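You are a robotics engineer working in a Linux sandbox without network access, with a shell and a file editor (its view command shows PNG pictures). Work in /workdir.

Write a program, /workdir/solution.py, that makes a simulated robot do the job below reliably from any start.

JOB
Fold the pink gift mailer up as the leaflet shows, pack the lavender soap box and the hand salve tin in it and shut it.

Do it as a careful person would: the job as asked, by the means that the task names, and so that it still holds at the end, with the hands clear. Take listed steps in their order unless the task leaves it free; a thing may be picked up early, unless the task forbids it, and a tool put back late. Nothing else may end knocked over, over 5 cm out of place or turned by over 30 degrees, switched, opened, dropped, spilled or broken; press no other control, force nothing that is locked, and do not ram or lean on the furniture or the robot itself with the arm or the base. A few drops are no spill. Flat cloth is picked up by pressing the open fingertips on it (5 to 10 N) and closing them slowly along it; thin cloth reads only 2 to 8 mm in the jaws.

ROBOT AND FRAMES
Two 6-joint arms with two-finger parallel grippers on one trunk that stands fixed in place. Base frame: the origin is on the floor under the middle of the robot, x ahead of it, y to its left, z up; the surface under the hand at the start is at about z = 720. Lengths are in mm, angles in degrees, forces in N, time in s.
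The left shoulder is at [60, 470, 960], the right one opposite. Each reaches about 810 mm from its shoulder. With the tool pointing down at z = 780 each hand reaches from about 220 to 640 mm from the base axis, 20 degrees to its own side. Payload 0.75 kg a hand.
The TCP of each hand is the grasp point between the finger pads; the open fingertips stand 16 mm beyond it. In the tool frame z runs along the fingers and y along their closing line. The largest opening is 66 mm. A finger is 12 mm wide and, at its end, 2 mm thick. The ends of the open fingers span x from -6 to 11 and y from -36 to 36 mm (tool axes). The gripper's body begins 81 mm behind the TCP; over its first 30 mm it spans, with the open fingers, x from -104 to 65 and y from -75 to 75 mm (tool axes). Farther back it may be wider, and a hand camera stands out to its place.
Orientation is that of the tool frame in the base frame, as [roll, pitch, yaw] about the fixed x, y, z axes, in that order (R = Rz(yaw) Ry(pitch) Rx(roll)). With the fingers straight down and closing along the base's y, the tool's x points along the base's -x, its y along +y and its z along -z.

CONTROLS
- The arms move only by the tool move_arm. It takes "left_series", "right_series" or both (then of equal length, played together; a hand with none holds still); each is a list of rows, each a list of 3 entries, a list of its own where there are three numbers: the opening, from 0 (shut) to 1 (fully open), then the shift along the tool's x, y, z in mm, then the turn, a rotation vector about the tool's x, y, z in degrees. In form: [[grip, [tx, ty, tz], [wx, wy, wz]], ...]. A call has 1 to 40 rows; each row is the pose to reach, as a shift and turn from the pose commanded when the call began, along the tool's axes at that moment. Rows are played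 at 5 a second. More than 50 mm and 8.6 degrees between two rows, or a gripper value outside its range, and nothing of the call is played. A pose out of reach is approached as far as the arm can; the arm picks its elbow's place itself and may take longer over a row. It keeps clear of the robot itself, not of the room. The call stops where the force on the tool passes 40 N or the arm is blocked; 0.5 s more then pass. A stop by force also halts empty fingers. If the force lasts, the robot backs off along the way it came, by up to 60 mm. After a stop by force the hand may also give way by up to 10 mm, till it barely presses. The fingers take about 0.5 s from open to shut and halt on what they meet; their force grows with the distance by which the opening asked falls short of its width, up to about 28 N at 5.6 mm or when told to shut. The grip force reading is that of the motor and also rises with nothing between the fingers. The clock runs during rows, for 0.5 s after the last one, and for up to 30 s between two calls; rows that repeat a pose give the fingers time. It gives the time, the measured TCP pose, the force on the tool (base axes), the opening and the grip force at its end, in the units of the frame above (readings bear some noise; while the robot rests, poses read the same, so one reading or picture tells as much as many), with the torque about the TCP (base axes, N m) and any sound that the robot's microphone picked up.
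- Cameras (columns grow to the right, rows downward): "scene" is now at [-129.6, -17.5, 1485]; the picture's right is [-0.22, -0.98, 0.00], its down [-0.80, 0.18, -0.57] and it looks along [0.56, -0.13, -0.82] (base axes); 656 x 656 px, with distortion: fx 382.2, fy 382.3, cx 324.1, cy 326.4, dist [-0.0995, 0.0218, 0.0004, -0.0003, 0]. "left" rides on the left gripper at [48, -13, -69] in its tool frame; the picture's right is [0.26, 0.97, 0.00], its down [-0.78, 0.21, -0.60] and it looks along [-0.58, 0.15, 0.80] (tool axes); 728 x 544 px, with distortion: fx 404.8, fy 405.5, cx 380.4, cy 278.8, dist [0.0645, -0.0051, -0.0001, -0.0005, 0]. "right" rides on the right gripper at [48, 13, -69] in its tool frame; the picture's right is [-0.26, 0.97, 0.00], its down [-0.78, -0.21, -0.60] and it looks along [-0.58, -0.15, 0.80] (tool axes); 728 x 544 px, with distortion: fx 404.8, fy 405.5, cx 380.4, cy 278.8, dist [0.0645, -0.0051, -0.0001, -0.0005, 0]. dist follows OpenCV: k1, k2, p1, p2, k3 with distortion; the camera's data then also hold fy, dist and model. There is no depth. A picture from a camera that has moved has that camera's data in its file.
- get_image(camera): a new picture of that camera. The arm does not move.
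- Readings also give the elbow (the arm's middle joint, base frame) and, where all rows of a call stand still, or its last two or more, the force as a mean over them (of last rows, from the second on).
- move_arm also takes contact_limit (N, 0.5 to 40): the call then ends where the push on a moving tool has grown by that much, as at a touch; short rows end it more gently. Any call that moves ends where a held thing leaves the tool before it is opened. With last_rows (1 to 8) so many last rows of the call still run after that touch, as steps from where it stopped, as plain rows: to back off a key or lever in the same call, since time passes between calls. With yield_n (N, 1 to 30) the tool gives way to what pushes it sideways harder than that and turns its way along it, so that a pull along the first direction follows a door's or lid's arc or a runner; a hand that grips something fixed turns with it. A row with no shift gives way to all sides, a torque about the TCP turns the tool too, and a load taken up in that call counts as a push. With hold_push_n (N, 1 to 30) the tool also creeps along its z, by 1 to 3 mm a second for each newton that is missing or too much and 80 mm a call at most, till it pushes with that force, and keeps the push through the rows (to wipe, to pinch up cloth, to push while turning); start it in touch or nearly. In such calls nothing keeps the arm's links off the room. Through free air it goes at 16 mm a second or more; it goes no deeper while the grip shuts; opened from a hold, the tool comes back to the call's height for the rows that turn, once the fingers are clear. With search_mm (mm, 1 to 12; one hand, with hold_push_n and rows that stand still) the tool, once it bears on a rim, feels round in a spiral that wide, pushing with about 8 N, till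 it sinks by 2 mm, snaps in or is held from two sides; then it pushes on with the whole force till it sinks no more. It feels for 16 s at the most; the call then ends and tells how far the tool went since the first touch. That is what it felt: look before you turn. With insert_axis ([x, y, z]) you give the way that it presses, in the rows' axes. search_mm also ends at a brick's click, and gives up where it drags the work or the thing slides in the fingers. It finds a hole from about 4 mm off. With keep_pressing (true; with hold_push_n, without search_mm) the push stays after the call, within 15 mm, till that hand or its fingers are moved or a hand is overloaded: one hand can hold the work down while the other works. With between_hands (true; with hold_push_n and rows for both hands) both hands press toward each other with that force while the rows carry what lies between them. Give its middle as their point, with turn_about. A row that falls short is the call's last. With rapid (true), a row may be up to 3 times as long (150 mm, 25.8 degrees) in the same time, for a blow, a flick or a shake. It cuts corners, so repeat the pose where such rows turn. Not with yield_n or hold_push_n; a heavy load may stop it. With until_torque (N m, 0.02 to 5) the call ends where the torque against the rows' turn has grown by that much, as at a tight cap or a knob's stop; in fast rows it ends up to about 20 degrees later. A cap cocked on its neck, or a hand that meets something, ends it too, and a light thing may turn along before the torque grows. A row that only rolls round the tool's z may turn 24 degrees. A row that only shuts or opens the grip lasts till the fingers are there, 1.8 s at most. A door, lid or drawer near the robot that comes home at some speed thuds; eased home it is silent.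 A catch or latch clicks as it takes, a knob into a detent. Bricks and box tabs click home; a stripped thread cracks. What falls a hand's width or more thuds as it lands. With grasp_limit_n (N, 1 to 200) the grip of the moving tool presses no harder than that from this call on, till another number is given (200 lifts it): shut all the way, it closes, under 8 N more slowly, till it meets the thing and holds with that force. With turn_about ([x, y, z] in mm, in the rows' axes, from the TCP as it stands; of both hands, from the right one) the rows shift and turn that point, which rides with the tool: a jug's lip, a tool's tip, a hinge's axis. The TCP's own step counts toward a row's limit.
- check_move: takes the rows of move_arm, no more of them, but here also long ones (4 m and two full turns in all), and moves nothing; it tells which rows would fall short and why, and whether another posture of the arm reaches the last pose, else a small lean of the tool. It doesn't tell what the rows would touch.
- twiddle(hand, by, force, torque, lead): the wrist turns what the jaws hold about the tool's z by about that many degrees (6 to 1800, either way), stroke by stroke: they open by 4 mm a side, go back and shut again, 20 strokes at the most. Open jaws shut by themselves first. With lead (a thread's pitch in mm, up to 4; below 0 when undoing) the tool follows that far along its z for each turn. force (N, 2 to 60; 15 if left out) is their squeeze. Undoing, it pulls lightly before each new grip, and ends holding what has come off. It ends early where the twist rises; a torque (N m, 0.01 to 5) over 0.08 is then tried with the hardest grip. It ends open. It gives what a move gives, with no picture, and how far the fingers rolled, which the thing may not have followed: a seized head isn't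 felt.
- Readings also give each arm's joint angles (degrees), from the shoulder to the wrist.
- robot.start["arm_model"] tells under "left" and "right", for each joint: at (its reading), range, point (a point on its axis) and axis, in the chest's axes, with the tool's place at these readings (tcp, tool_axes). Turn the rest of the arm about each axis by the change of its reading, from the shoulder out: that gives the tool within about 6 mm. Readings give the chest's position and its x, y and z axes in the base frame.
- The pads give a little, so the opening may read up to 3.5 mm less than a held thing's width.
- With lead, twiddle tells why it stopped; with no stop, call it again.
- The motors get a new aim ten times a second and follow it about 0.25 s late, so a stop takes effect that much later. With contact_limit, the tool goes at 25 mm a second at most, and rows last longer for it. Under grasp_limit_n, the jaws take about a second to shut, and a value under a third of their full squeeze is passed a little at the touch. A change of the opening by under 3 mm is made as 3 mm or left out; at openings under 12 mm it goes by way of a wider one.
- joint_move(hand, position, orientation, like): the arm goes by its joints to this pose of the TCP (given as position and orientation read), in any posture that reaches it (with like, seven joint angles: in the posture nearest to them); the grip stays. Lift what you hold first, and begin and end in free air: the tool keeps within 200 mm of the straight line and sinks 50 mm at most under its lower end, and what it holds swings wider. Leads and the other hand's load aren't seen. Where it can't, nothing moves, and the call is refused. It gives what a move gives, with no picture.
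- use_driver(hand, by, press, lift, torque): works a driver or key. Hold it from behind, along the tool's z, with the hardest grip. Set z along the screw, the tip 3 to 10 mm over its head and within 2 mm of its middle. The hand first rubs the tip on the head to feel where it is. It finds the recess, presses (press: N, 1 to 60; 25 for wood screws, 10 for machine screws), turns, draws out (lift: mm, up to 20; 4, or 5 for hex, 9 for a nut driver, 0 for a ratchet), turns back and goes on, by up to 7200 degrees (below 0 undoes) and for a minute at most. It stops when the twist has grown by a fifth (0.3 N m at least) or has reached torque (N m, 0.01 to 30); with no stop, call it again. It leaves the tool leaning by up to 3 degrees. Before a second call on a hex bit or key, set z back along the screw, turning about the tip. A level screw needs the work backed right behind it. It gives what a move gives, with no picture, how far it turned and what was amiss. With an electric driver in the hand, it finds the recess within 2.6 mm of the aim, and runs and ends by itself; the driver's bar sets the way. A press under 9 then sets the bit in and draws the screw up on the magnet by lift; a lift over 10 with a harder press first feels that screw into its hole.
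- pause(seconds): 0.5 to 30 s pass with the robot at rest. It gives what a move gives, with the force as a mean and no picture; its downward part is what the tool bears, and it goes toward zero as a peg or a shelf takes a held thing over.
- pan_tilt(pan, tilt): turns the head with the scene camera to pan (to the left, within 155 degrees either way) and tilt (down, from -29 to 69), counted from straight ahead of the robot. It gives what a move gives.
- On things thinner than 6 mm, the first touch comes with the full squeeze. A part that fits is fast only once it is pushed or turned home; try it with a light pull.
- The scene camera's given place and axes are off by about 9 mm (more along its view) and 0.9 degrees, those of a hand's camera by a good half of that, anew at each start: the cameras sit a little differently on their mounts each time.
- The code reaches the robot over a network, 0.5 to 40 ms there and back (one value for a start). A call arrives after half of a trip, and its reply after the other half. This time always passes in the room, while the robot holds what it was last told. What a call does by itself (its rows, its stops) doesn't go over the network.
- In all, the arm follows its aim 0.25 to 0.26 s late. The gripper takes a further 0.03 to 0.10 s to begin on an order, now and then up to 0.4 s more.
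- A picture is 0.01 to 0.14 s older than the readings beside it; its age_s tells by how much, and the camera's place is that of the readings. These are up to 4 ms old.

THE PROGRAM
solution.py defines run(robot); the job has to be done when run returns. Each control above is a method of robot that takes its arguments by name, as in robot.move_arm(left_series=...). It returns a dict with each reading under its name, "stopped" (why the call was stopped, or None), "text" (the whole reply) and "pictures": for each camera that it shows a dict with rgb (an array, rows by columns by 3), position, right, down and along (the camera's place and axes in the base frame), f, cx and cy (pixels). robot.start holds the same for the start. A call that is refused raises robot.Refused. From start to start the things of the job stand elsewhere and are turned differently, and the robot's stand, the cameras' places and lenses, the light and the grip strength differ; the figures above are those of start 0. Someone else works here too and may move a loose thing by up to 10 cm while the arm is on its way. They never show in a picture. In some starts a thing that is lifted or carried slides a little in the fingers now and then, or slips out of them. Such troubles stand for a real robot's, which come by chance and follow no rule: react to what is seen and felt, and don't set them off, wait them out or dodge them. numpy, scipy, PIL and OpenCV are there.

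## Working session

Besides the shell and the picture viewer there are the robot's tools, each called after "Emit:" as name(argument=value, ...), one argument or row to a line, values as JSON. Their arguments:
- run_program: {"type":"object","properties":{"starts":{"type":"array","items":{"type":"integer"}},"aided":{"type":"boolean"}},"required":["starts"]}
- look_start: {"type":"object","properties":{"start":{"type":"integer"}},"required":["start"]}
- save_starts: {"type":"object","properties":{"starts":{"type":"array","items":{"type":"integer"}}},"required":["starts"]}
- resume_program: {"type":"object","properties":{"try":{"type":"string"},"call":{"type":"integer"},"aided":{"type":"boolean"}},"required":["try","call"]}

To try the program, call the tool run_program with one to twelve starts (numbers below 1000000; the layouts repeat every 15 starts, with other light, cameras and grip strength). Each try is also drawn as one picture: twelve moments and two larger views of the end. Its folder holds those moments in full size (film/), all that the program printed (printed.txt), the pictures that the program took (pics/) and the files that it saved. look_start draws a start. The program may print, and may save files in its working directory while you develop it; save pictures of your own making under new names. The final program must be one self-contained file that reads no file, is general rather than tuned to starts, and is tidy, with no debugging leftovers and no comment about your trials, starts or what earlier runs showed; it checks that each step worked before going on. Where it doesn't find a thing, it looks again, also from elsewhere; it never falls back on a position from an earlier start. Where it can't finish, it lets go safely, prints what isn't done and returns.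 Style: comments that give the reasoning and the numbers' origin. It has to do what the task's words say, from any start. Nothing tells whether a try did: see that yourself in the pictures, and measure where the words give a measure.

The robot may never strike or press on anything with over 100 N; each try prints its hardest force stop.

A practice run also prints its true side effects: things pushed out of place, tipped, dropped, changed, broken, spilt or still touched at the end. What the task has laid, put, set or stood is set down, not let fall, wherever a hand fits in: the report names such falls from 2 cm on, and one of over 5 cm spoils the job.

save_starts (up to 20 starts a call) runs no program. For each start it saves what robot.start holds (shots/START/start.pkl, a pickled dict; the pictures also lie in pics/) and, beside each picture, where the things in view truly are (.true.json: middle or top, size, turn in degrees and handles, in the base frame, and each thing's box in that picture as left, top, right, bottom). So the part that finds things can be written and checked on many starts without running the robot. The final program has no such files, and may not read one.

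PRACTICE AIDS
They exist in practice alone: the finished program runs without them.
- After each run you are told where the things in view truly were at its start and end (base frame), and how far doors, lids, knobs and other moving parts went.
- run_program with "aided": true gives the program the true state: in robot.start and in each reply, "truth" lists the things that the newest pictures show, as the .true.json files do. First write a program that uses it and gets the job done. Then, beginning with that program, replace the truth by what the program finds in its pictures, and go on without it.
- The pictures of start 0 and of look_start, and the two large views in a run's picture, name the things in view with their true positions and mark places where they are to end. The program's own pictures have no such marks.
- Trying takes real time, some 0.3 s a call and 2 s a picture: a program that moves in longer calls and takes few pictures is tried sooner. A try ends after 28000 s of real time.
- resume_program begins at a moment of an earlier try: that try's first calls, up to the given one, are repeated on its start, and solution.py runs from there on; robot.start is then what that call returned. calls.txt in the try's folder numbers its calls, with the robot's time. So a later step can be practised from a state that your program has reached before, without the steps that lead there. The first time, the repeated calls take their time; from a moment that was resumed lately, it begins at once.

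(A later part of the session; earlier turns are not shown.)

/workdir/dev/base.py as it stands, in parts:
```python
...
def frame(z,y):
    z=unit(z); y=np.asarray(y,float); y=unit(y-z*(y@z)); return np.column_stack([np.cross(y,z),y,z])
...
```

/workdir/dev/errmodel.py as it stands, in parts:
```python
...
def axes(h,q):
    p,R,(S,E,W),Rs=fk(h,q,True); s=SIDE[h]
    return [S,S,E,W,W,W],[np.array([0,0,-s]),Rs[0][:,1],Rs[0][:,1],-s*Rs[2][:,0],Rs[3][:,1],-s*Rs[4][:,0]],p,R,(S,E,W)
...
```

View /workdir/pics/m.png

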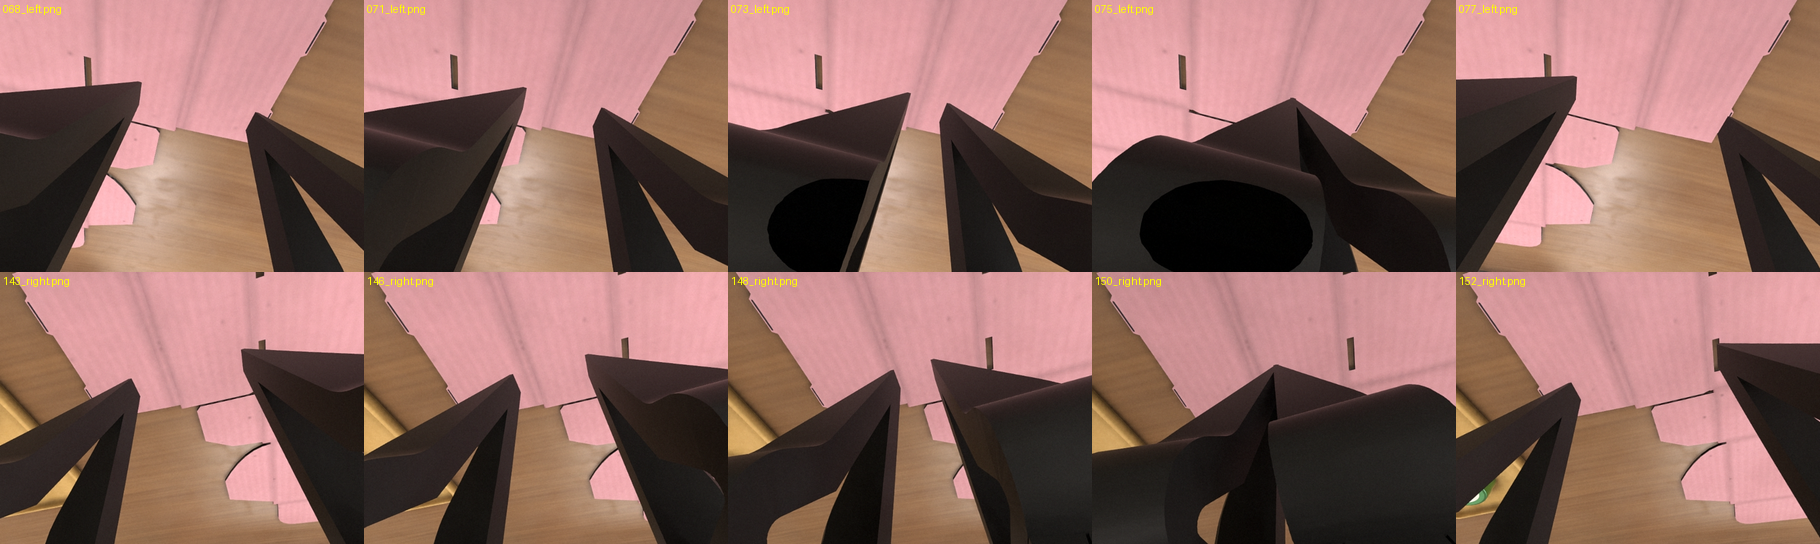

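```bash
cd /workdir; mkdir -p src; cat > src/a_geom.py <<'EOF'
import cv2
import numpy as np
from scipy.ndimage import map_coordinates
from scipy.optimize import least_squares
from scipy.spatial.transform import Rotation

# ---------------------------------------------------------------- geometry

X, Y, Z = np.eye(3)


def vec(*xs):
    return np.array(xs, float)


def unit(v):
    return np.asarray(v, float) / np.linalg.norm(v)


def sin(a):
    return np.sin(np.radians(a))


def cos(a):
    return np.cos(np.radians(a))


def rot(v):
    """Rotation matrix of a rotation vector in degrees."""
    return cv2.Rodrigues(np.radians(np.asarray(v, float)))[0]


def rotvec(R):
    return Rotation.from_matrix(R).as_rotvec(degrees=True)


def aim(z, y):
    """Tool frame with the fingers along z, closing as nearly along y as can be."""
    z = unit(z)
    y = unit(y - z * np.dot(y, z))
    return np.column_stack([np.cross(y, z), y, z])


DOWN = aim(-Z, Y)


class Failed(Exception):
    """A step of the job could not be done."""


EOF
cat > src/b_arm.py <<'EOF'
# ---------------------------------------------------------------- the arms

# Link lengths and joint ranges are those of robot.start["arm_model"].
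UPPER = vec(60, 0, 300)
FOREARM = 300.0
HAND = 199.8
RANGE = np.array([[-175, 175], [-104, 70], [2, 178], [-175, 175], [-105, 126], [-175, 175]], float)
FLANGE = np.array([[0, 0, 1], [0, 1, 0], [-1, 0, 0]], float)
# Friction leaves each joint this far (degrees) behind its aim, whichever way it last moved.
BAND = vec(0.2, 0.72, 0.62, 0.33, 0.22, 0.4)
OPENING = 66.0
# Middle of the fingers' ends in the tool frame.
TIP = vec(2.5, 0, 16)


class Arm:
    """Kinematics of one arm, with the errors of its readings that calibration finds."""

    def __init__(self, name, reading):
        self.name = name
        self.side = 1.0 if name == "left" else -1.0
        self.shoulder = vec(60, 470 * self.side, 960)
        # Errors: joint zeros (6), shift (3) and lean (2) of the stand, shift and turn of the camera (6).
        self.errors = np.zeros(17)
        self.grip = 1.0
        self.way = np.zeros(6)
        self.bias = np.zeros(6)
        self.read(reading)
        self.command = self.nominal(self.q)
        self.goal = self.pose()
        picture = reading["pictures"][name]
        p, R = self.command
        self.mount = R.T @ (picture["position"] - p), R.T @ axes_of(picture)

    def read(self, reading):
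        # The pose is given more finely than the joint angles, so they are worked back from it.
        near = np.array(reading[self.name + "_joint angles"], float)[[0, 1, 3, 4, 5, 6]]
        R = Rotation.from_euler("xyz", reading[self.name + "_orientation"], degrees=True).as_matrix()
        q = self.solve(np.array(reading[self.name + "_position"], float), R, near)
        self.q = near if q is None else q
        self.width = reading[self.name + "_gripper_width"]
        self.force = np.array(reading[self.name + "_wrist_force"], float)

    def nominal(self, q):
        s = self.side
        upper = rot(-s * q[0] * Z) @ rot(q[1] * Y)
        fore = upper @ rot((q[2] - 90) * Y)
        hand = fore @ rot(-s * q[3] * X) @ rot(q[4] * Y) @ rot(-s * q[5] * X)
        return self.shoulder + upper @ UPPER + fore[:, 0] * FOREARM + hand[:, 0] * HAND, hand @ FLANGE

    def solve(self, p, R, near):
        """Joint angles for a pose as read (elbow up), or None where it is out of reach."""
        s = self.side
        d = p - HAND * R[:, 2] - self.shoulder
        far, upper = np.linalg.norm(d), np.linalg.norm(UPPER)
        if far >= upper + FOREARM:
            return None
        crook = np.degrees(np.arctan2(UPPER[0], UPPER[2]))
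        at_shoulder = np.degrees(np.arccos((upper**2 + far**2 - FOREARM**2) / (2 * upper * far)))
        at_elbow = np.degrees(np.arccos((upper**2 + FOREARM**2 - far**2) / (2 * upper * FOREARM)))
        q0 = -s * np.degrees(np.arctan2(d[1], d[0]))
        q1 = 90 - np.degrees(np.arcsin(d[2] / far)) - at_shoulder - crook
        q2 = 180 + crook - at_elbow
        M = (rot(-s * q0 * Z) @ rot((q1 + q2 - 90) * Y)).T @ R @ FLANGE.T
        a, b, c = np.degrees([np.arctan2(M[1, 0], -M[2, 0]), np.arccos(np.clip(M[0, 0], -1, 1)),
                              np.arctan2(M[0, 1], M[0, 2])])
        both = [vec(q0, q1, q2, -s * a, b, -s * c),
                vec(q0, q1, q2, -s * a % 360 - 180, -b, -s * c % 360 - 180)]
        return min(both, key=lambda q: np.abs(q - near).sum())

    def pose(self, q=None, errors=None):
        """Where the fingertips' middle truly is, and the tool's axes."""
        e = self.errors if errors is None else errors
        p, R = self.nominal((self.q if q is None else q) + e[:6])
        lean = rot([e[9], e[10], 0])
        return self.shoulder + e[6:9] + lean @ (p + R @ TIP - self.shoulder), lean @ R

    def joints(self, tip, R, near):
        """The joint readings at which the fingertips truly are at this pose, or None."""
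        e = self.errors
        back = rot([e[9], e[10], 0]).T
        q = self.solve(self.shoulder + back @ (tip - R @ TIP - self.shoulder - e[6:9]), back @ R, near)
        if q is None:
            return None
        q = q - e[:6]
        # An elbow under 20 degrees is all but stretched, and the friction offset could put it out of reach.
        inside = (q > RANGE[:, 0] + 1.5).all() and (q < RANGE[:, 1] - 1.5).all() and q[2] > 20
        return q if inside else None

    def camera(self, q=None, errors=None):
        e = self.errors if errors is None else errors
        tip, R = self.pose(q, e)
        return tip + R @ (self.mount[0] + e[11:14] - TIP), R @ rot(e[14:17]) @ self.mount[1]

    def row(self, q, grip):
        p0, R0 = self.command
        p, R = self.nominal(q)
        return [float(np.clip(grip, 0, 1)), (R0.T @ (p - p0)).tolist(), rotvec(R0.T @ R).tolist()]

    def aims(self, path):
        """Joint aims for a path of true poses, each led by the friction band."""
        near = self.joints(*self.goal, self.q)
        near = self.q if near is None else near
        out = []
        for tip, R, grip in path:
            q = self.joints(tip, R, near)
            if q is None:
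                raise Failed(f"the {self.name} hand cannot reach {np.round(tip)}")
            # The lead changes sides over 0.25 degrees of travel, so that a joint that stands is left alone.
            self.way = np.clip(self.way + (q - near) / 0.125, -1, 1)
            out.append((q + self.way * BAND + self.bias, grip))
            near = q
        return out


def between(a, b, n):
    """n poses on the straight way from pose a to pose b, b being the last."""
    turn = rotvec(a[1].T @ b[1])
    return [(a[0] + (b[0] - a[0]) * k / n, a[1] @ rot(turn * k / n)) for k in range(1, n + 1)]


def rows_for(a, b, step, turn):
    return max(1, int(np.ceil(max(np.linalg.norm(b[0] - a[0]) / step,
                                  np.linalg.norm(rotvec(a[1].T @ b[1])) / turn))))


class Hands:
    """Moves both arms along paths of true fingertip poses."""

    def __init__(self, robot):
        self.robot = robot
        self.left, self.right = self.arms = Arm("left", robot.start), Arm("right", robot.start)
        self.reply = robot.start

    def take(self, reply):
        self.reply = reply
        for arm in self.arms:
            arm.read(reply)

    def send(self, aims):
        count = max(len(a) for a in aims.values())
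        aims = {arm: a + a[-1:] * (count - len(a)) for arm, a in aims.items()}
        for i in range(0, count, 40):
            series = {arm.name + "_series": [arm.row(*r) for r in a[i:i + 40]] for arm, a in aims.items()}
            self.take(self.robot.move_arm(**series))
            for arm, a in aims.items():
                arm.aimed, arm.grip = a[i:i + 40][-1]
                arm.command = arm.nominal(arm.aimed)
            if self.reply["stopped"]:
                for arm in aims:
                    arm.aimed, arm.command, arm.goal = arm.q, arm.nominal(arm.q), arm.pose()
                raise Failed("a move was stopped: " + str(self.reply["stopped"]))

    def play(self, paths):
        """paths: for each arm a list of (tip, axes, grip), one a row."""
        aims = {arm: arm.aims(path) for arm, path in paths.items()}
        for arm, path in paths.items():
            arm.goal = path[-1][:2]
        self.send(aims)

    def path(self, arm, stops, step=35.0, turn=7.0):
        """Rows through stops (tip, axes, grip); None keeps what went before."""
        out, pose, grip = [], arm.goal, arm.grip
        for stop in stops:
            tip, R, g = (tuple(stop) + (None, None))[:3]
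            to = (pose[0] if tip is None else np.asarray(tip, float), pose[1] if R is None else R)
            n = rows_for(pose, to, step, turn)
            if g is not None and abs(g - grip) > 0.05:
                n = max(n, 3)
            grip = grip if g is None else g
            out += [(p, A, grip) for p, A in between(pose, to, n)]
            pose = to
        return out

    def go(self, arm, *stops, step=35.0, turn=7.0):
        self.play({arm: self.path(arm, stops, step, turn)})

    def both(self, left, right, step=35.0, turn=7.0):
        self.play({arm: self.path(arm, stops, step, turn) for arm, stops in zip(self.arms, (left, right))})

    def settle(self, *arms, within=0.8, tries=4):
        """Nudge free hands till they truly are at their goals."""
        for _ in range(tries):
            aims = {}
            for arm in arms:
                if np.linalg.norm(arm.pose()[0] - arm.goal[0]) < within:
                    continue
                want = arm.joints(*arm.goal, arm.q)
                miss = want - arm.q
                off = np.abs(miss) > 0.04
                # A joint that stopped short only needs a farther aim; one that went past must cross its band.
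                way = np.where(off, np.sign(miss), arm.way)
                lead = arm.aimed - arm.q - arm.way * BAND
                arm.bias = np.clip(np.where(off, lead, arm.bias), -2, 2)
                arm.way = np.where(way * arm.way < 0, 0.6 * way, way)
                aims[arm] = [(want + arm.way * BAND + arm.bias, arm.grip)]
            if not aims:
                return
            self.send(aims)


EOF
cat > src/c_vision.py <<'EOF'
# ---------------------------------------------------------------- pictures


def axes_of(picture):
    u, _, vt = np.linalg.svd(np.column_stack([picture["right"], picture["down"], picture["along"]]))
    return u @ vt


class View:
    """A picture with its camera's pose and the colour maps that the fits use."""

    def __init__(self, picture, pose=None):
        self.rgb = np.asarray(picture["rgb"])
        self.f = vec(picture["f"], picture.get("fy", picture["f"]))
        self.c = vec(picture["cx"], picture["cy"])
        self.dist = np.array(picture.get("dist", np.zeros(5)), float)
        self.pose = pose or (np.array(picture["position"], float), axes_of(picture))
        smooth = cv2.GaussianBlur(self.rgb.astype(np.float32), (0, 0), 0.8)
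        r, g, b = np.moveaxis(smooth, -1, 0)
        # The card has about as much blue as green; wood and bamboo have far less.
        self.blue = b
        self.pink = ((b > 0.9 * g) & (r > 1.15 * g) & (r > 110)).astype(np.uint8)
        # Wide dark areas are the robot; the card's dark cut edges are too thin to count.
        dark = cv2.morphologyEx((smooth.max(-1) < 85).astype(np.uint8), cv2.MORPH_OPEN, np.ones((11, 11)))
        self.hidden = cv2.dilate(dark, np.ones((11, 11)))
        self.hidden[:4] = self.hidden[-4:] = self.hidden[:, :4] = self.hidden[:, -4:] = 1

    def project(self, points, pose=None):
        C, R = pose or self.pose
        P = (points - C) @ R
        xy = P[..., :2] / np.maximum(P[..., 2:], 1e-3)
        x, y = xy[..., 0], xy[..., 1]
        k1, k2, p1, p2 = self.dist[:4]
        r = np.minimum(x * x + y * y, 3.0)
        k = 1 + k1 * r + k2 * r * r
        bent = np.stack([x * k + 2 * p1 * x * y + p2 * (r + 2 * x * x),
                         y * k + 2 * p2 * x * y + p1 * (r + 2 * y * y)], -1)
        return bent * self.f + self.c

    def on_plane(self, pixels, z):
        K = np.array([[self.f[0], 0, self.c[0]], [0, self.f[1], self.c[1]], [0, 0, 1]])
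        xy = cv2.undistortPoints(np.asarray(pixels, float).reshape(-1, 1, 2), K, self.dist).reshape(-1, 2)
        C, R = self.pose
        rays = np.column_stack([xy, np.ones(len(xy))]) @ R.T
        return C + rays * ((z - C[2]) / rays[:, 2:])

    def sample(self, image, pixels, order=0, outside=0):
        return map_coordinates(image, [pixels[..., 1], pixels[..., 0]], order=order, cval=outside)

    def find_edges(self, points, along, outward, reach):
        """For points on the card's outline: where the pink ends, within reach pixels across the edge."""
        at = self.project(points)
        t = self.project(points + 0.5 * along) - at
        n = np.stack([t[:, 1], -t[:, 0]], 1) / (np.linalg.norm(t, axis=1, keepdims=True) + 1e-9)
        n *= np.sign(((self.project(points + 0.5 * outward) - at) * n).sum(1, keepdims=True))
        s = np.arange(-reach - 3, reach + 3.01, 0.5)
        line = at[:, None] + n[:, None] * s[:, None]
        blue, hidden = self.sample(self.blue, line, 1), self.sample(self.hidden, line, outside=1)
        drop = np.zeros_like(blue)
        drop[:, 6:-6] = (blue[:, 4:-8] - blue[:, 8:-4]) * self.sample(self.pink, line)[:, :-12]
        drop[hidden > 0] = 0
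        i, j = np.arange(len(at)), np.clip((drop * np.exp(-0.5 * (s / reach) ** 2)).argmax(1), 1, len(s) - 2)
        before, peak, after = drop[i, j - 1], drop[i, j], drop[i, j + 1]
        finer = np.clip(0.5 * (before - after) / (before - 2 * peak + after - 1e-6), -1, 1)
        seen = (hidden[:, len(s) // 2] == 0) & ((points - self.pose[0]) @ self.pose[1][:, 2] > 20)
        return seen, seen & (peak > 22), at + n * (s[j] + 0.5 * finer)[:, None], n


# ---------------------------------------------------------------- the mailer

TABLE = 720.0
CARD = 2.7
# The die line in the mailer's own frame (mm): origin in the middle of the floor, u to the right,
# v toward the lid. Each panel: parent, a point on its crease, the crease's axis, and its outline,
# anticlockwise. Panels of the left side are mirror images of those of the right.
EAR = [(89.75, 62.3), (141, 62.3), (144.8, 66.4), (144.9, 104), (119.7, 118), (89.75, 120)]
HALF = {
    "back ear": ("back", (89.75, 0), -Y, EAR),
    "front ear": ("front", (89.75, 0), -Y, [(u, -v) for u, v in EAR[::-1]]),
    "outer": ("floor", (93.2, 0), -Y, [(93.2, -60.4), (156.3, -60.4), (156.3, 60.4), (93.2, 60.4)]),
    "top": ("outer", (156.3, 0), -Y, [(156.3, -56.6), (163.1, -56.3), (163.1, 56.3), (156.3, 56.6)]),
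    "inner": ("top", (163.1, 0), -Y, [(163.1, -56.3), (224.1, -53.4), (224.1, 53.4), (163.1, 56.3)]),
    "wing": ("lid", (81.7, 0), -Y, [(81.7, 124), (96.1, 127.8), (108, 135.8), (117.9, 146.1), (127.3, 158.8),
                                    (136, 173.3), (136.1, 211.4), (81.7, 230.6)]),
}
PANELS = {
    "floor": (None, (0, 0), X, [(-93.2, -59.1), (93.2, -59.1), (93.2, 59.1), (-93.2, 59.1)]),
    "front": ("floor", (0, -59.1), -X, [(-89.75, -121.9), (-11, -121.9), (-7.5, -114), (0, -111), (7.5, -114),
                                        (11, -121.9), (89.75, -121.9), (89.75, -59.1), (-89.75, -59.1)]),
    "back": ("floor", (0, 59.1), X, [(-89.75, 59.1), (89.75, 59.1), (89.75, 122.1), (-89.75, 122.1)]),
    "lid": ("back", (0, 122.1), X, [(-81.7, 122.1), (81.7, 122.1), (81.7, 236.6), (-81.7, 236.6)]),
    "tuck": ("lid", (0, 236.6), X, [(-77.5, 236.6), (77.5, 236.6), (77.5, 276.5), (71.4, 287.6), (60.1, 293.8),
                                    (-60.1, 293.8), (-71.4, 287.6), (-77.5, 276.5)]),
}
for _side, _s in (("right", 1), ("left", -1)):
    for _name, (_parent, _at, _axis, _outline) in HALF.items():
        PANELS[f"{_side} {_name}"] = (f"{_side} {_parent}" if _parent in HALF else _parent, (_s * _at[0], 0),
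                                      _s * _axis, [(_s * u, v) for u, v in _outline[::_s]])
SLOTS = [[(a * 86.65 + du, b * 31 + dv) for du, dv in ((-2.15, -12.3), (-2.15, 12.3), (2.15, 12.3), (2.15, -12.3))]
         for a in (1, -1) for b in (1, -1)]


def inside_blank(points):
    return np.array([any(cv2.pointPolygonTest(np.float32(p[3]), (float(u), float(v)), False) >= 0
                         for p in PANELS.values()) for u, v in points])


def cut_edges(spacing=3.5):
    """Points along the blank's cut edges: panel, place, direction along the edge and out of the card."""
    out = []
    for name, outline in [(n, p[3]) for n, p in PANELS.items()] + [("floor", s) for s in SLOTS]:
        for a, b in zip(outline, outline[1:] + outline[:1]):
            a, d = vec(*a, 0), vec(*b, 0) - vec(*a, 0)
            count = int(np.linalg.norm(d) / spacing)
            normal = np.cross(unit(d), Z)
            for k in range(count):
                p = a + d * (k + 1) / (count + 1)
                on_tab = abs(p[0]) > 224 and 17 < abs(p[1]) < 45
                if not on_tab and (outline in SLOTS or not inside_blank([(p + normal)[:2]])[0]):
                    out.append((name, p, unit(d), normal))
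    return [np.array(column) for column in zip(*out)]


EDGE_PANEL, EDGE_AT, EDGE_ALONG, EDGE_OUT = cut_edges()


class Mailer:
    """Where the mailer lies and how far each crease is folded (degrees)."""

    def __init__(self, x, y, yaw, folds=None):
        self.x, self.y, self.yaw = x, y, yaw
        self.folds = dict.fromkeys(list(PANELS)[1:], 0.0) | (folds or {})
        self.R = rot(yaw * Z)

    def at(self, u, v, w=0.0):
        return vec(self.x, self.y, TABLE) + self.R @ vec(u, v, w)

    def flat_edges(self):
        return (EDGE_AT + CARD * Z) @ self.R.T + self.at(0, 0), EDGE_ALONG @ self.R.T, EDGE_OUT @ self.R.T


def outline_score(view, points, outward, margin):
    """How well pink lies inside these edge points and not outside them."""
    score = 0
    for sign in (1, -1):
        pixels = view.project(points - sign * margin * outward)
        score = score + sign * ((view.sample(view.pink, pixels) - 0.5)
                                * (1 - view.sample(view.hidden, pixels, outside=1))).sum(-1)
    return score


def search_flat(view, around, shifts, turns, margin):
    """The best of a grid of places for the flat blank."""
    grid = np.array([(dx, dy, 0) for dx in shifts for dy in shifts], float)
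    best = -np.inf, None
    for turn in turns:
        points, _, outward = Mailer(around.x, around.y, around.yaw + turn).flat_edges()
        scores = outline_score(view, points[::4] + grid[:, None], outward[::4], margin)
        k = scores.argmax()
        if scores[k] > best[0]:
            best = scores[k], Mailer(around.x + grid[k, 0], around.y + grid[k, 1], around.yaw + turn)
    return best[1]


def fit_camera(view, mailer, reaches):
    """Moves the view's camera till the flat blank's outline fits; gives the count of edge points that agree."""
    points, along, outward = mailer.flat_edges()
    for reach in reaches:
        seen, found, edge, n = view.find_edges(points, along, outward, reach)
        if found.sum() < 40:
            return 0
        C, R = view.pose

        def misses(x):
            pixels = view.project(points[found], (C + x[:3], rot(x[3:]) @ R))
            return np.r_[((pixels - edge[found]) * n[found]).sum(1), 0.02 * x[:3], 0.1 * x[3:]]

        fit = least_squares(misses, np.zeros(6), loss="cauchy", f_scale=reach / 4)
        view.pose = C + fit.x[:3], rot(fit.x[3:]) @ R
    good = (np.abs(fit.fun[:-6]) < 0.7).sum()
    return good if good > 0.6 * seen.sum() else 0


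def locate_camera(view, mailer, span=40):
    """The camera's true pose from a picture of the flat blank, starting from the pose that it has."""
    seeming = search_flat(view, mailer, np.arange(-span, span + 1, span / 8), np.linspace(-1, 1, 7) * span / 6, 4)
    turn = mailer.R @ seeming.R.T
    view.pose = mailer.at(0, 0) + turn @ (view.pose[0] - seeming.at(0, 0)), turn @ view.pose[1]
    return fit_camera(view, mailer, (14, 12, 10, 8, 5, 3, 3))


def find_blank(view):
    """Rough place of the flat blank anywhere in a picture."""
    rows, columns = np.nonzero(cv2.morphologyEx(view.pink, cv2.MORPH_OPEN, np.ones((7, 7))))
    spots = view.on_plane(np.column_stack([columns, rows])[::20], TABLE + CARD) if len(rows) else np.zeros((0, 3))
    spots = spots[np.linalg.norm(spots[:, :2], axis=1) < 800]
    if len(spots) < 100:
        return None
    mailer = Mailer(*np.median(spots[:, :2], axis=0), 0.0)
    mailer = search_flat(view, mailer, np.arange(-135, 136, 9), np.arange(-180, 180, 5), 9)
    return search_flat(view, mailer, np.arange(-12, 13, 3), np.arange(-5, 5.1, 1), 5)


EOF
cat > dev/t1.py <<'EOF'
import pickle,json,time,glob
exec(''.join(open(f).read() for f in sorted(glob.glob('/workdir/src/[abc]_*.py'))))
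np.set_printoptions(precision=2,suppress=True,linewidth=200)
for i in range(15):
    s=pickle.load(open(f'shots/{i}/start.pkl','rb')); T={t['name']:t for t in json.load(open(f'shots/{i}/pics/000_scene.true.json'))['things']}['pink gift mailer']
    t0=time.time(); v=View(s['pictures']['scene']); m=find_blank(v); t1=time.time()
    a=Arm('left',s); w=View(s['pictures']['left']); k=locate_camera(w,m)
    print(i,vec(m.x,m.y,m.yaw)-[*T['centre'][:2],T['yaw']],round(t1-t0,1),k,w.pose[0]-a.camera()[0],round(time.time()-t1,1), a.pose()[0]-s['left_position'],a.mount[0])
EOF
python3 dev/t1.py
```

```text
0 [-2.66  0.89  0.  ] 2.3 377 [-15.51  -9.48   8.53] 0.1 [ -2.66   0.39 -15.97] [ 47.69 -13.16 -68.62]
1 [ -8.94 -10.2    0.  ] 2.2 374 [-6.63 -5.43  2.58] 0.1 [ -2.67   0.35 -15.97] [ 47.44 -13.11 -68.8 ]
2 [-13.25  -3.14   0.  ] 1.7 338 [-17.13  -6.19  -2.87] 0.1 [ -2.72   0.35 -15.96] [ 47.89 -12.81 -68.82]
3 [ 7.34 -7.35 -1.  ] 2.1 324 [7.14 2.92 2.41] 0.1 [ -2.72   0.35 -15.96] [ 48.16 -12.7  -68.42]
4 [ 2.28 16.17 -1.  ] 2.0 275 [ 7.78 24.04 -7.43] 0.1 [ -2.72   0.35 -15.96] [ 47.36 -12.5  -68.32]
5 [ 4.89 -7.66  0.  ] 1.9 279 [ 5.25 -1.17  3.79] 0.1 [ -2.58   0.15 -15.99] [ 47.49 -13.05 -68.47]
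6 [ 1.49 16.86  1.  ] 1.9 307 [ 5.54 12.97 -8.73] 0.1 [ -2.72   0.32 -15.96] [ 48.11 -12.95 -68.4 ]
7 [ 13.42 -11.66   1.  ] 1.7 301 [11.61 -6.07 -0.48] 0.1 [ -2.72   0.35 -15.96] [ 48.49 -12.71 -68.61]
8 [-8.35  4.16  0.  ] 2.0 308 [ 0.88 10.03 -7.76] 0.1 [ -2.72   0.32 -15.96] [ 47.91 -12.65 -68.49]
9 [-9.56 -0.41  0.  ] 1.9 374 [-8.08  7.6   4.77] 0.1 [ -2.66   0.38 -15.97] [ 47.62 -12.78 -68.31]
10 [-19.75  -8.05  -1.  ] 1.7 472 [-22.45  -6.68   7.57] 0.1 [ -2.67   0.37 -15.97] [ 47.99 -12.82 -68.81]
11 [ 8.42 30.6  -1.  ] 2.0 0 [-21.41  56.85   0.  ] 0.1 [ -2.86  -0.02 -15.94] [ 48.24 -12.9  -68.5 ]
12 [8.55 0.03 0.  ] 1.9 400 [10.56 -1.99 -0.4 ] 0.1 [ -2.66   0.38 -15.97] [ 48.02 -12.97 -68.81]
13 [12.1  -4.67  0.  ] 2.0 341 [ 8.68 -4.39 -2.41] 0.1 [ -2.67   0.37 -15.97] [ 48.06 -12.92 -68.31]
14 [ 5.22 18.99 -1.  ] 1.9 321 [ 5.01 16.67  6.24] 0.1 [ -2.72   0.35 -15.96] [ 47.95 -13.1  -68.23]
```

```bash
cd /workdir; cat > src/d_calib.py <<'EOF'
# ---------------------------------------------------------------- calibration

# How large each of an arm's errors is likely to be (degrees and mm), in the order of Arm.errors.
ERROR_SIZES = vec(1, 1, 1, 2.5, 1.5, 1.5, 4, 4, 3, 0.3, 0.3, 3.5, 3.5, 3.5, 0.35, 0.35, 0.35)
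# Hand attitudes from which the blank is viewed: lean toward the other arm, lean toward the robot,
# roll. They spread over the attitudes that the job uses, so that every joint's error shows.
SURVEY = [(20, 20, 0), (10, 25, -55), (45, 15, -30), (50, -10, 30), (40, 25, 70), (20, -10, 130), (-5, 0, 90),
          (0, 5, 30)]
# Corners of the gripper's rail, cameras and wrist, in the tool frame.
BODY = np.array([(x, y, z) for x in (-37, 33) for y in (-77, 77) for z in (-77, -103)]
                + [(67, y, z) for y in (-25, 25) for z in (-72, -97)]
                + [(x, y, z) for x, z in ((-120, -120), (-96, -93), (-75, -142)) for y in (-32, 32)]
                + [(x, y, -200) for x in (-40, 40) for y in (-30, 30)], float)
# The deck that carries the arms ends at x = 160 and z = 822; the robot keeps 13 mm more away from it.
DECK_X, DECK_Z = 180.0, 840.0


def attitude(arm, inward, back, roll):
    return rot(-arm.side * inward * X) @ rot(back * Y) @ rot(-arm.side * roll * Z) @ DOWN


def clear_of_deck(tip, R):
    points = tip + (BODY - TIP) @ R.T
    return not ((points[:, 0] < DECK_X + 5) & (points[:, 2] < DECK_Z + 10)).any()


def viewpoint(arm, target, R, distance):
    """Fingertip place from which the hand's camera sees target in its picture's free upper middle."""
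    ray = R @ arm.mount[1] @ unit([0, -0.15, 1])
    return target - distance * ray - R @ (arm.mount[0] - TIP)


def fit_errors(arms, shots, mailer):
    """Fits the arms' errors and the blank's place to shots: (arm, joints, camera pose in the mailer's frame)."""
    def unpack(x):
        return dict(zip(arms, x[3:].reshape(-1, 17))), Mailer(*x[:3])

    def misses(x):
        errors, m = unpack(x)
        out = []
        for arm, q, (C, R) in shots:
            tip, (c, A) = arm.pose(q, errors[arm])[0], arm.camera(q, errors[arm])
            turn = m.R @ R @ A.T
            # The miss is taken at the fingertips, where it matters; a picture is good to 0.3 mm and 0.08 degrees.
            out += [(m.at(*C) + turn @ (tip - c) - tip) / 0.3, rotvec(turn) / 0.08]
        return np.concatenate(out + [e / ERROR_SIZES for e in errors.values()])

    start = np.concatenate([[mailer.x, mailer.y, mailer.yaw]] + [arm.errors for arm in arms])
    fit = least_squares(misses, start, loss="soft_l1", f_scale=3.0, x_scale="jac", max_nfev=30)
    errors, mailer = unpack(fit.x)
    for arm in arms:
        q = arm.joints(*arm.goal, arm.q)
        arm.errors = errors[arm]
        arm.goal = arm.pose(q)
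    return mailer, 0.3 * np.linalg.norm(fit.fun[:6 * len(shots)].reshape(-1, 6)[:, :3], axis=1)


EOF
cat > src/e_job.py <<'EOF'
class Job(Hands):
    def look(self, arm):
        return View(self.robot.get_image(camera=arm.name)["pictures"][arm.name], arm.camera())

    def scene(self):
        return View(self.robot.get_image(camera="scene")["pictures"]["scene"])

    def home(self, arm):
        return vec(330, 300 * arm.side, 930), DOWN, 1.0

    def calibrate(self):
        self.both([self.home(self.left)], [self.home(self.right)])
        self.mailer = find_blank(self.scene())
        shots = []
        for arm in self.arms:
            for angles in SURVEY:
                R = attitude(arm, *angles)
                for distance in (230, 260, 290):
                    tip = viewpoint(arm, self.mailer.at(0, 20), R, distance)
                    if tip[2] > 790 and clear_of_deck(tip, R) and arm.joints(tip, R, arm.q) is not None:
                        break
                else:
                    print("no view", angles)
                    continue
                self.go(arm, (tip, R))
                view = self.look(arm)
                good = locate_camera(view, self.mailer)
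                if good > 100:
                    m = self.mailer
                    shots.append((arm, arm.q, (m.R.T @ (view.pose[0] - m.at(0, 0)), m.R.T @ view.pose[1])))
                else:
                    print("bad view", angles, good)
            self.go(arm, self.home(arm))
        self.mailer, misses = fit_errors(self.arms, shots, self.mailer)
        print("calibrated", misses.round(1), self.left.errors.round(1), self.right.errors.round(1))


EOF
cat > dev/harness.py <<'EOF'
import pickle, time, sys
np.set_printoptions(precision=1, suppress=True, linewidth=220)
class Spy:
    def __init__(s, robot, n=0):
        s.r=robot; s.start=robot.start; s.Refused=robot.Refused; s.n=n; s.truth={}; s.job=None
    def __getattr__(s, name):
        f=getattr(s.r,name)
        def call(**kw):
            r=f(**kw); s.n+=1
            for t in r.get('truth') or []: s.truth[t['name'].replace('pink gift mailer ','')]=dict(t,n=s.n)
            if name=='move_arm':
                for l in r['text'].split('\n'):
                    if not l.startswith(('time','left_','right_','chest','head','left joints','right joints')): print('   MSG',s.n,l[:200])
            if name=='get_image' and s.job is not None:
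                c=kw['camera']; j=s.job; arm=getattr(j,c) if c!='scene' else None
                pickle.dump(dict(pic=r['pictures'][c],cam=c,pose=arm.camera() if arm else getattr(j,'scene_pose',None),truth=r.get('truth'),hands=[(*a.pose(),a.width) for a in j.arms],mailer=(lambda m:(m.x,m.y,m.yaw,dict(m.folds)))(j.mailer) if getattr(j,'mailer',None) else None),open(f'p{s.n:03d}_{c}.pkl','wb'))
                cv2.imwrite(f'p{s.n:03d}_{c}.png',r['pictures'][c]['rgb'][...,::-1])
            return r
        return call
def dump(o):
    if isinstance(o,Mailer): return ('M',o.x,o.y,o.yaw,o.folds)
    return o
def mark(j,name):
    st={k:dump(v) for k,v in j.__dict__.items() if k not in('robot','arms','left','right','reply')}
    pickle.dump((j.robot.n,st,[a.__dict__ for a in j.arms]),open(f'state_{name}.pk','wb')); print('MARK',name,'call',j.robot.n,'t',j.reply.get('time'))
def begin(robot):
    if not RESUME:
        j=Job(Spy(robot))
    else:
        n,st,arms=pickle.loads(RESUME); j=Job.__new__(Job); j.robot=Spy(robot,n); j.arms=(Arm.__new__(Arm),Arm.__new__(Arm)); j.left,j.right=j.arms
        for a,d in zip(j.arms,arms): a.__dict__.update(d)
        for k,v in st.items(): setattr(j,k,Mailer(*v[1:]) if isinstance(v,tuple) and len(v) and isinstance(v[0],str) and v[0]=='M' else v)
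        j.reply=robot.start
    j.robot.job=j
    return j
SHORT={'front wall':'F','back wall':'B','lid':'lid','tuck flap':'tuck','right front ear':'rfe','right back ear':'rbe','left front ear':'lfe','left back ear':'lbe','right outer wall':'rO','right wall top':'rT','right inner wall':'rI','left outer wall':'lO','left wall top':'lT','left inner wall':'lI','right lid wing':'rW','left lid wing':'lW'}
def T(j,tag='',*arms):
    t=j.robot.truth; m=t.get('pink gift mailer'); n=j.robot.n
    s=f"[{n}] {tag}: "+' '.join(f"{v}={t[k]['now']:.0f}" for k,v in SHORT.items() if k in t and t[k]['n']==n and abs(t[k]['now'])>.6)
    if m: s+=f" | box {m['centre']} {m['yaw']} tilt {m['tilt']}".replace('.0','')
    M=j.mailer
    for a in arms: s+=f" | {a.name[0]} at {M.R.T@(a.pose()[0]-M.at(0,0))} miss {M.R.T@(a.pose()[0]-a.goal[0])} F {M.R.T@a.force} w {a.width}"
    print(s)
EOF
cat > dev/build.py <<'EOF'
import sys,glob,pickle
exp=sys.argv[1]; res=None
if len(sys.argv)>2:
    res=open(glob.glob(f'/workdir/runs/{sys.argv[2]}*/state_{sys.argv[3]}.pk')[0],'rb').read(); print('resume',glob.glob(f'/workdir/runs/{sys.argv[2]}*/state_{sys.argv[3]}.pk')[0],'call',pickle.loads(res)[0])
s=''.join(open(f).read() for f in sorted(glob.glob('/workdir/src/[a-y]_*.py')))+f'RESUME={res!r}\n'+open('/workdir/dev/harness.py').read()+open(f'/workdir/dev/{exp}.py').read()
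compile(s,'solution.py','exec'); open('/workdir/solution.py','w').write(s)
EOF
cat > dev/e2.py <<'EOF'
def run(robot):
    j=begin(robot); t=time.time(); j.calibrate(); m=j.mailer; print(m.x,m.y,m.yaw,time.time()-t); j.go(j.left,j.home(j.left)); mark(j,'cal')
    L,R=j.arms
    j.go(L,(m.at(-30,0,30),attitude(L,25,0,0),1.0)); T(j,'above',L)
    j.settle(L); T(j,'settled',L)
    j.go(L,(m.at(-30,0,30),attitude(L,0,0,0),1.0)); j.settle(L); T(j,'settled',L)
    for z in (15,8,5,3,1,-2,-5,-10,-15,-20):
        j.go(L,(m.at(-30,0,z),)); T(j,f'z{z}',L)
    j.go(L,(m.at(-30,0,60),),j.home(L))
    j.go(R,(m.at(240,0,30),attitude(R,0,0,0),0.0)); j.settle(R); T(j,'settled',R)
    for z in (15,8,5,3,1,-2,-5,-10,-15):
        j.go(R,(m.at(240,0,z),)); T(j,f'z{z}',R)
EOF
python3 dev/build.py e2
```

```text
(no output)
```

Emit:
run_program(
  starts=[12],
  aided=true,
)

```text
start 12: the program crashed; ended at 72 s after 63 calls; force stops 1, the hardest at 40 N; side effects: none; picture: runs/008_start12/film.png
truly, at the start (base frame, mm): pink gift mailer middle [321.0, -16.0, 721.0], turned -89.0 degrees; lavender soap box middle [329.0, -363.0, 733.0], turned -86.0 degrees; pink gift mailer inside top [325.0, -16.0, 723.0], turned -89.0 degrees; hand salve tin middle [422.0, -363.0, 732.0], turned -90.0 degrees; pink gift mailer front wall middle [231.0, -18.0, 721.0], turned to 0.0 degrees (shut 90.0, open 0.0); pink gift mailer right front ear middle [233.0, -134.0, 721.0], turned to -0.0 degrees (shut 90.0, open 0.0); pink gift mailer right outer wall middle [322.0, -141.0, 721.0], turned to -0.0 degrees (shut 90.0, open 0.0); pink gift mailer back wall middle [411.0, -15.0, 721.0], turned to -0.0 degrees (shut 90.0, open 0.0); pink gift mailer left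 front ear middle [230.0, 99.0, 721.0], turned to -0.0 degrees (shut 90.0, open 0.0); pink gift mailer right wall top middle [323.0, -176.0, 721.0], turned to 0.0 degrees (shut 90.0, open 0.0); pink gift mailer left outer wall middle [319.0, 109.0, 721.0], turned to -0.0 degrees (shut 90.0, open 0.0); pink gift mailer right back ear middle [411.0, -131.0, 721.0], turned to 0.0 degrees (shut 90.0, open 0.0); outer shower door middle [168.0, -645.0, 944.0], slid to 0.0 (shut 0.0, open 580.0); bamboo gift tray middle [374.0, -363.0, 725.0], turned -90.0 degrees; pink gift mailer right inner wall middle [323.0, -210.0, 721.0], turned to 0.0 degrees (shut 90.0, open 0.0); pink gift mailer left wall top middle [319.0, 144.0, 721.0], turned to 0.0 degrees (shut 90.0, open 0.0)
truly, at the end (base frame, mm): pink gift mailer middle [321.0, -18.0, 722.0], turned -89.0 degrees; lavender soap box middle [329.0, -363.0, 733.0], turned -86.0 degrees; pink gift mailer inside top [325.0, -18.0, 723.0], turned -89.0 degrees; hand salve tin middle [422.0, -363.0, 732.0], turned -90.0 degrees; pink gift mailer right inner wall middle [324.0, -212.0, 722.0], turned to -0.0 degrees (shut 90.0, open 0.0); pink gift mailer right wall top middle [324.0, -177.0, 722.0], turned to 0.0 degrees (shut 90.0, open 0.0); pink gift mailer right outer wall middle [323.0, -143.0, 722.0], turned to 0.0 degrees (shut 90.0, open 0.0); bamboo gift tray middle [374.0, -363.0, 725.0], turned -90.0 degrees; pink gift mailer right back ear middle [412.0, -133.0, 722.0], turned to 0.0 degrees (shut 90.0, open 0.0); pink gift mailer right front ear middle [234.0, -135.0, 722.0], turned to 0.0 degrees (shut 90.0, open 0.0); pink gift mailer right lid wing middle [503.0, -121.0, 722.0], turned to 0.0 degrees (shut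 90.0, open 0.0); pink gift mailer back wall middle [412.0, -16.0, 722.0], turned to -0.0 degrees (shut 90.0, open 0.0); pink gift mailer front wall middle [231.0, -19.0, 722.0], turned to 0.0 degrees (shut 90.0, open 0.0); pink gift mailer left inner wall middle [319.0, 177.0, 722.0], turned to -0.0 degrees (shut 90.0, open 0.0); pink gift mailer left wall top middle [319.0, 142.0, 722.0], turned to -0.0 degrees (shut 90.0, open 0.0); pink gift mailer lid middle [501.0, -15.0, 722.0], turned to 0.0 degrees (shut 90.0, open 0.0)
truly, parts that move: pink gift mailer front wall turns from 90 (shut) to 0 (open) degrees: 0 at the start, 0 to 0 on the way, 0 at the end; pink gift mailer right front ear turns from 90 (shut) to 0 (open) degrees: -0 at the start, -0 to -0 on the way, 0 at the end; pink gift mailer right outer wall turns from 90 (shut) to 0 (open) degrees: -0 at the start, -0 to 0.1 on the way, 0 at the end; pink gift mailer back wall turns from 90 (shut) to 0 (open) degrees: -0 at the start, -0 to -0 on the way, -0 at the end; pink gift mailer left front ear turns from 90 (shut) to 0 (open) degrees: -0 at the start, -0 to -0 on the way, 0 at the end; pink gift mailer right wall top turns from 90 (shut) to 0 (open) degrees: 0 at the start, 0 to 0 on the way, 0 at the end; pink gift mailer left outer wall turns from 90 (shut) to 0 (open) degrees: -0 at the start, -0 to -0 on the way, 0 at the end; pink gift mailer right back ear turns from 90 (shut) to 0 (open) degrees: 0 at the start, 0 to 0 on the way, 0 at the end
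 | l at [-25.6   3.    3.8] miss [4.4 3.  8.8] F [-6.5 -3.4  9.1] w 66.0
[47] z-10:  | box [321, -17, 721] -89 tilt 0 | l at [-25.2   3.1   3.6] miss [ 4.8  3.1 13.6] F [-9.  -4.1 15.4] w 66.0
[48] z-15:  | box [322, -19, 721] -89 tilt 0 | l at [-23.4   4.4   3.8] miss [ 6.6  4.4 18.8] F [-11.1  -6.1  21.1] w 66.0
[49] z-20:  | box [322, -19, 721] -89 tilt 0 | l at [-23.3   4.5   3.9] miss [ 6.7  4.5 23.9] F [-11.8  -7.8  25.9] w 66.0
[55] settled:  | box [321, -18, 722] -89 tilt 0 | r at [240.3  -0.8  28.9] miss [ 0.3 -0.8 -1.1] F [ 0.5 -1.7 -1.8] w 0.0
[56] z15:  | box [321, -18, 722] -89 tilt 0 | r at [240.1   1.   14.6] miss [ 0.1  1.  -0.4] F [ 1.2 -2.6  0.9] w 0.0
[57] z8:  | box [321, -18, 722] -89 tilt 0 | r at [240.2   0.9   7.8] miss [ 0.2  0.9 -0.2] F [ 1.3 -1.6  2. ] w 0.0
[58] z5:  | box [321, -18, 722] -89 tilt 0 | r at [240.3   1.2   4.6] miss [ 0.3  1.2 -0.4] F [ 2.2 -1.7  0.5] w 0.0
[59] z3:  | box [321, -18, 722] -89 tilt 0 | r at [240.    1.2   2.5] miss [ 0.   1.2 -0.5] F [ 1.1 -1.9  2.4] w 0.0
[60] z1:  | box [321, -18, 722] -89 tilt 0 | r at [240.2   1.1   0.3] miss [ 0.2  1.1 -0.7] F [ 2.6 -3.7  3.1] w 0.0
[61] z-2:  | box [321, -18, 722] -89 tilt 0 | r at [240.3   1.3   0.3] miss [0.3 1.3 2.3] F [ 5.4 -5.5 13.9] w 0.0
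[62] z-5:  | box [321, -18, 722] -89 tilt 0 | r at [240.3   1.4   0.3] miss [0.3 1.4 5.3] F [ 6.5 -8.  25.3] w 0.0
   MSG 63 stops so far: 1, the hardest at 40 N
   MSG 63 stopped in row 1 (right hand): the force on the tool passed its limit at 40 N (the readings are from after the stop); the commanded pose is now the measured one
Traceback (most recent call last):
  File "solution.py", line 604, in run
    j.go(R,(m.at(240,0,z),)); T(j,f'z{z}',R)
    ~~~~^^^^^^^^^^^^^^^^^^^^
  File "solution.py", line 226, in go
    self.play({arm: self.path(arm, stops, step, turn)})
    ~~~~~~~~~^^^^^^^^^^^^^^^^^^^^^^^^^^^^^^^^^^^^^^^^^^
  File "solution.py", line 209, in play
    self.send(aims)
    ~~~~~~~~~^^^^^^
  File "solution.py", line 202, in send
    raise Failed("a move was stopped: " + str(self.reply["stopped"]))
<run_path>.Failed: a move was stopped: stopped in row 1 (right hand): the force on the tool passed its limit at 40 N (the readings are from after the stop); the commanded pose is now the measured one
```

```bash
cd /workdir; head -14 runs/008_start12/printed.txt
```

```text
no view (10, 25, -55)
no view (50, -10, 30)
no view (10, 25, -55)
no view (50, -10, 30)
calibrated [0.2 0.2 0.2 0.1 0.1 0.2 0.2 0.1 0.1 0.2 0.3 0.2] [-0.3 -0.4 -0.4  1.8 -1.5 -0.6 -0.3  1.4 -0.4 -0.1  0.5 -5.3 -1.1  5.8 -0.2  0.3  0.1] [-0.6 -0.3  0.1  1.3 -0.9 -2.1  0.3 -1.4  0.7  0.1  0.3 -4.  -0.2  2.2 -0.4  0.1 -0.1]
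325.55628116225245 -17.156917375124973 -89.45834685222081 42.69630169868469
MARK cal call 29 t 41.3
[30] above:  | box [321, -16, 721] -89 tilt 0 | l at [-28.4  -0.   29.1] miss [ 1.6 -0.  -0.9] F [-2.4 -2.4  1.3] w 66.0
[34] settled:  | box [321, -16, 721] -89 tilt 0 | l at [-30.   -0.8  27.7] miss [ 0.  -0.8 -2.3] F [-3.1 -2.4  1.6] w 66.0
[39] settled:  | box [321, -16, 721] -89 tilt 0 | l at [-28.5   0.4  31.3] miss [1.5 0.4 1.3] F [-5.2 -1.6  0.6] w 66.0
[40] z15:  | box [321, -16, 721] -89 tilt 0 | l at [-25.4   2.7  19.5] miss [4.6 2.7 4.5] F [-1.4 -0.6  0.9] w 66.0
[41] z8:  | box [321, -16, 721] -89 tilt 0 | l at [-25.6   2.5  11.2] miss [4.4 2.5 3.2] F [-1.5 -1.   1.9] w 66.0
[42] z5:  | box [321, -16, 721] -89 tilt 0 | l at [-26.1   2.5   9. ] miss [3.9 2.5 4. ] F [-1.8 -1.7  0.9] w 66.0
[43] z3:  | box [321, -16, 721] -89 tilt 0 | l at [-25.5   2.6   7.9] miss [4.5 2.6 4.9] F [-0.5 -0.8  0.3] w 66.0
```

```bash
cd /workdir; cat > dev/e3.py <<'EOF'
def run(robot):
    j=begin(robot); m=j.mailer; L,R=j.arms; log=[]; rng=np.random.default_rng(0)
    for pl,pr in (((m.at(-70,-20,90),attitude(L,25,0,0)),(m.at(220,0,90),attitude(R,0,0,0))),((m.at(-220,50,90),attitude(L,40,10,40)),(m.at(60,100,100),attitude(R,35,-10,60)))):
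        j.both([pl],[pr]); q0={a:a.joints(*a.goal,a.q) for a in j.arms}
        pat=np.r_[np.arange(0,2.1,.25),np.arange(1.75,-2.1,-.25),np.arange(-1.75,.1,.25)]
        for d in pat:
            j.send({a:[(q0[a]+d*np.array([.7,1,-1,1,.7,1]),1.0)] for a in j.arms})
            log.append([(a.name,a.aimed,a.q,a.force,np.array(j.reply[a.name+'_wrist_torque'])) for a in j.arms])
        for k in range(12):
            d=rng.normal(0,1.5,6)
            j.send({a:[(q0[a]+d,1.0)]*(1 if k%2 else 4) for a in j.arms})
            log.append([(a.name,a.aimed,a.q,a.force,np.array(j.reply[a.name+'_wrist_torque'])) for a in j.arms])
    pickle.dump(log,open('log.pk','wb'))
EOF
python3 dev/build.py e3 008 cal
```

```text
resume /workdir/runs/008_start12/state_cal.pk call 29
```

Emit:
resume_program(
  try="runs/008_start12",
  call=29,
  aided=true,
)

```text
start 12: the program ran to its end; ended at 120 s after 92 calls; force stops 0; side effects: none; picture: runs/009_start12/film.png
truly, at the start (base frame, mm): pink gift mailer middle [321.0, -16.0, 721.0], turned -89.0 degrees; lavender soap box middle [329.0, -363.0, 733.0], turned -86.0 degrees; pink gift mailer inside top [325.0, -16.0, 723.0], turned -89.0 degrees; hand salve tin middle [422.0, -363.0, 732.0], turned -90.0 degrees; pink gift mailer front wall middle [231.0, -18.0, 721.0], turned to 0.0 degrees (shut 90.0, open 0.0); pink gift mailer right front ear middle [233.0, -134.0, 721.0], turned to -0.0 degrees (shut 90.0, open 0.0); pink gift mailer right outer wall middle [322.0, -141.0, 721.0], turned to -0.0 degrees (shut 90.0, open 0.0); pink gift mailer back wall middle [411.0, -15.0, 721.0], turned to -0.0 degrees (shut 90.0, open 0.0); pink gift mailer left front ear middle [230.0, 99.0, 721.0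], turned to -0.0 degrees (shut 90.0, open 0.0); pink gift mailer right wall top middle [323.0, -176.0, 721.0], turned to 0.0 degrees (shut 90.0, open 0.0); pink gift mailer left outer wall middle [319.0, 109.0, 721.0], turned to -0.0 degrees (shut 90.0, open 0.0); pink gift mailer right back ear middle [411.0, -131.0, 721.0], turned to 0.0 degrees (shut 90.0, open 0.0); outer shower door middle [168.0, -645.0, 944.0], slid to 0.0 (shut 0.0, open 580.0); bamboo gift tray middle [374.0, -363.0, 725.0], turned -90.0 degrees; pink gift mailer right inner wall middle [323.0, -210.0, 721.0], turned to 0.0 degrees (shut 90.0, open 0.0); pink gift mailer left wall top middle [319.0, 144.0, 721.0], turned to 0.0 degrees (shut 90.0, open 0.0)
truly, at the end (base frame, mm): pink gift mailer middle [321.0, -16.0, 721.0], turned -89.0 degrees; lavender soap box middle [329.0, -363.0, 733.0], turned -86.0 degrees; pink gift mailer inside top [325.0, -16.0, 723.0], turned -89.0 degrees; hand salve tin middle [422.0, -363.0, 732.0], turned -90.0 degrees; pink gift mailer right back ear middle [411.0, -131.0, 721.0], turned to 0.0 degrees (shut 90.0, open 0.0); pink gift mailer right lid wing middle [502.0, -119.0, 721.0], turned to 0.0 degrees (shut 90.0, open 0.0); pink gift mailer left inner wall middle [318.0, 178.0, 721.0], turned to 0.0 degrees (shut 90.0, open 0.0); pink gift mailer back wall middle [411.0, -15.0, 721.0], turned to -0.0 degrees (shut 90.0, open 0.0); pink gift mailer left wall top middle [319.0, 144.0, 721.0], turned to 0.0 degrees (shut 90.0, open 0.0); pink gift mailer lid middle [500.0, -14.0, 721.0], turned to -0.0 degrees (shut 90.0, open 0.0); pink gift mailer right outer wall middle [322.0, -141.0, 721.0], turned to -0.0 degrees (shut 90.0, open 0.0);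 pink gift mailer left back ear middle [408.0, 101.0, 721.0], turned to 0.0 degrees (shut 90.0, open 0.0); pink gift mailer left outer wall middle [319.0, 109.0, 721.0], turned to -0.0 degrees (shut 90.0, open 0.0); pink gift mailer right wall top middle [323.0, -176.0, 721.0], turned to 0.0 degrees (shut 90.0, open 0.0); pink gift mailer right inner wall middle [323.0, -210.0, 721.0], turned to 0.0 degrees (shut 90.0, open 0.0); pink gift mailer tuck flap middle [585.0, -13.0, 721.0], turned to -0.0 degrees (shut 90.0, open 0.0)
truly, parts that move: pink gift mailer front wall turns from 90 (shut) to 0 (open) degrees: 0 at the start, 0 to 0 on the way, 0 at the end; pink gift mailer right front ear turns from 90 (shut) to 0 (open) degrees: -0 at the start, -0 to -0 on the way, -0 at the end; pink gift mailer right outer wall turns from 90 (shut) to 0 (open) degrees: -0 at the start, -0 to -0 on the way, -0 at the end; pink gift mailer back wall turns from 90 (shut) to 0 (open) degrees: -0 at the start, -0 to -0 on the way, -0 at the end; pink gift mailer left front ear turns from 90 (shut) to 0 (open) degrees: -0 at the start, -0 to -0 on the way, -0 at the end; pink gift mailer right wall top turns from 90 (shut) to 0 (open) degrees: 0 at the start, 0 to 0 on the way, 0 at the end; pink gift mailer left outer wall turns from 90 (shut) to 0 (open) degrees: -0 at the start, -0 to -0 on the way, -0 at the end; pink gift mailer right back ear turns from 90 (shut) to 0 (open) degrees: 0 at the start, 0 to 0 on the way, 0 at the end
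```

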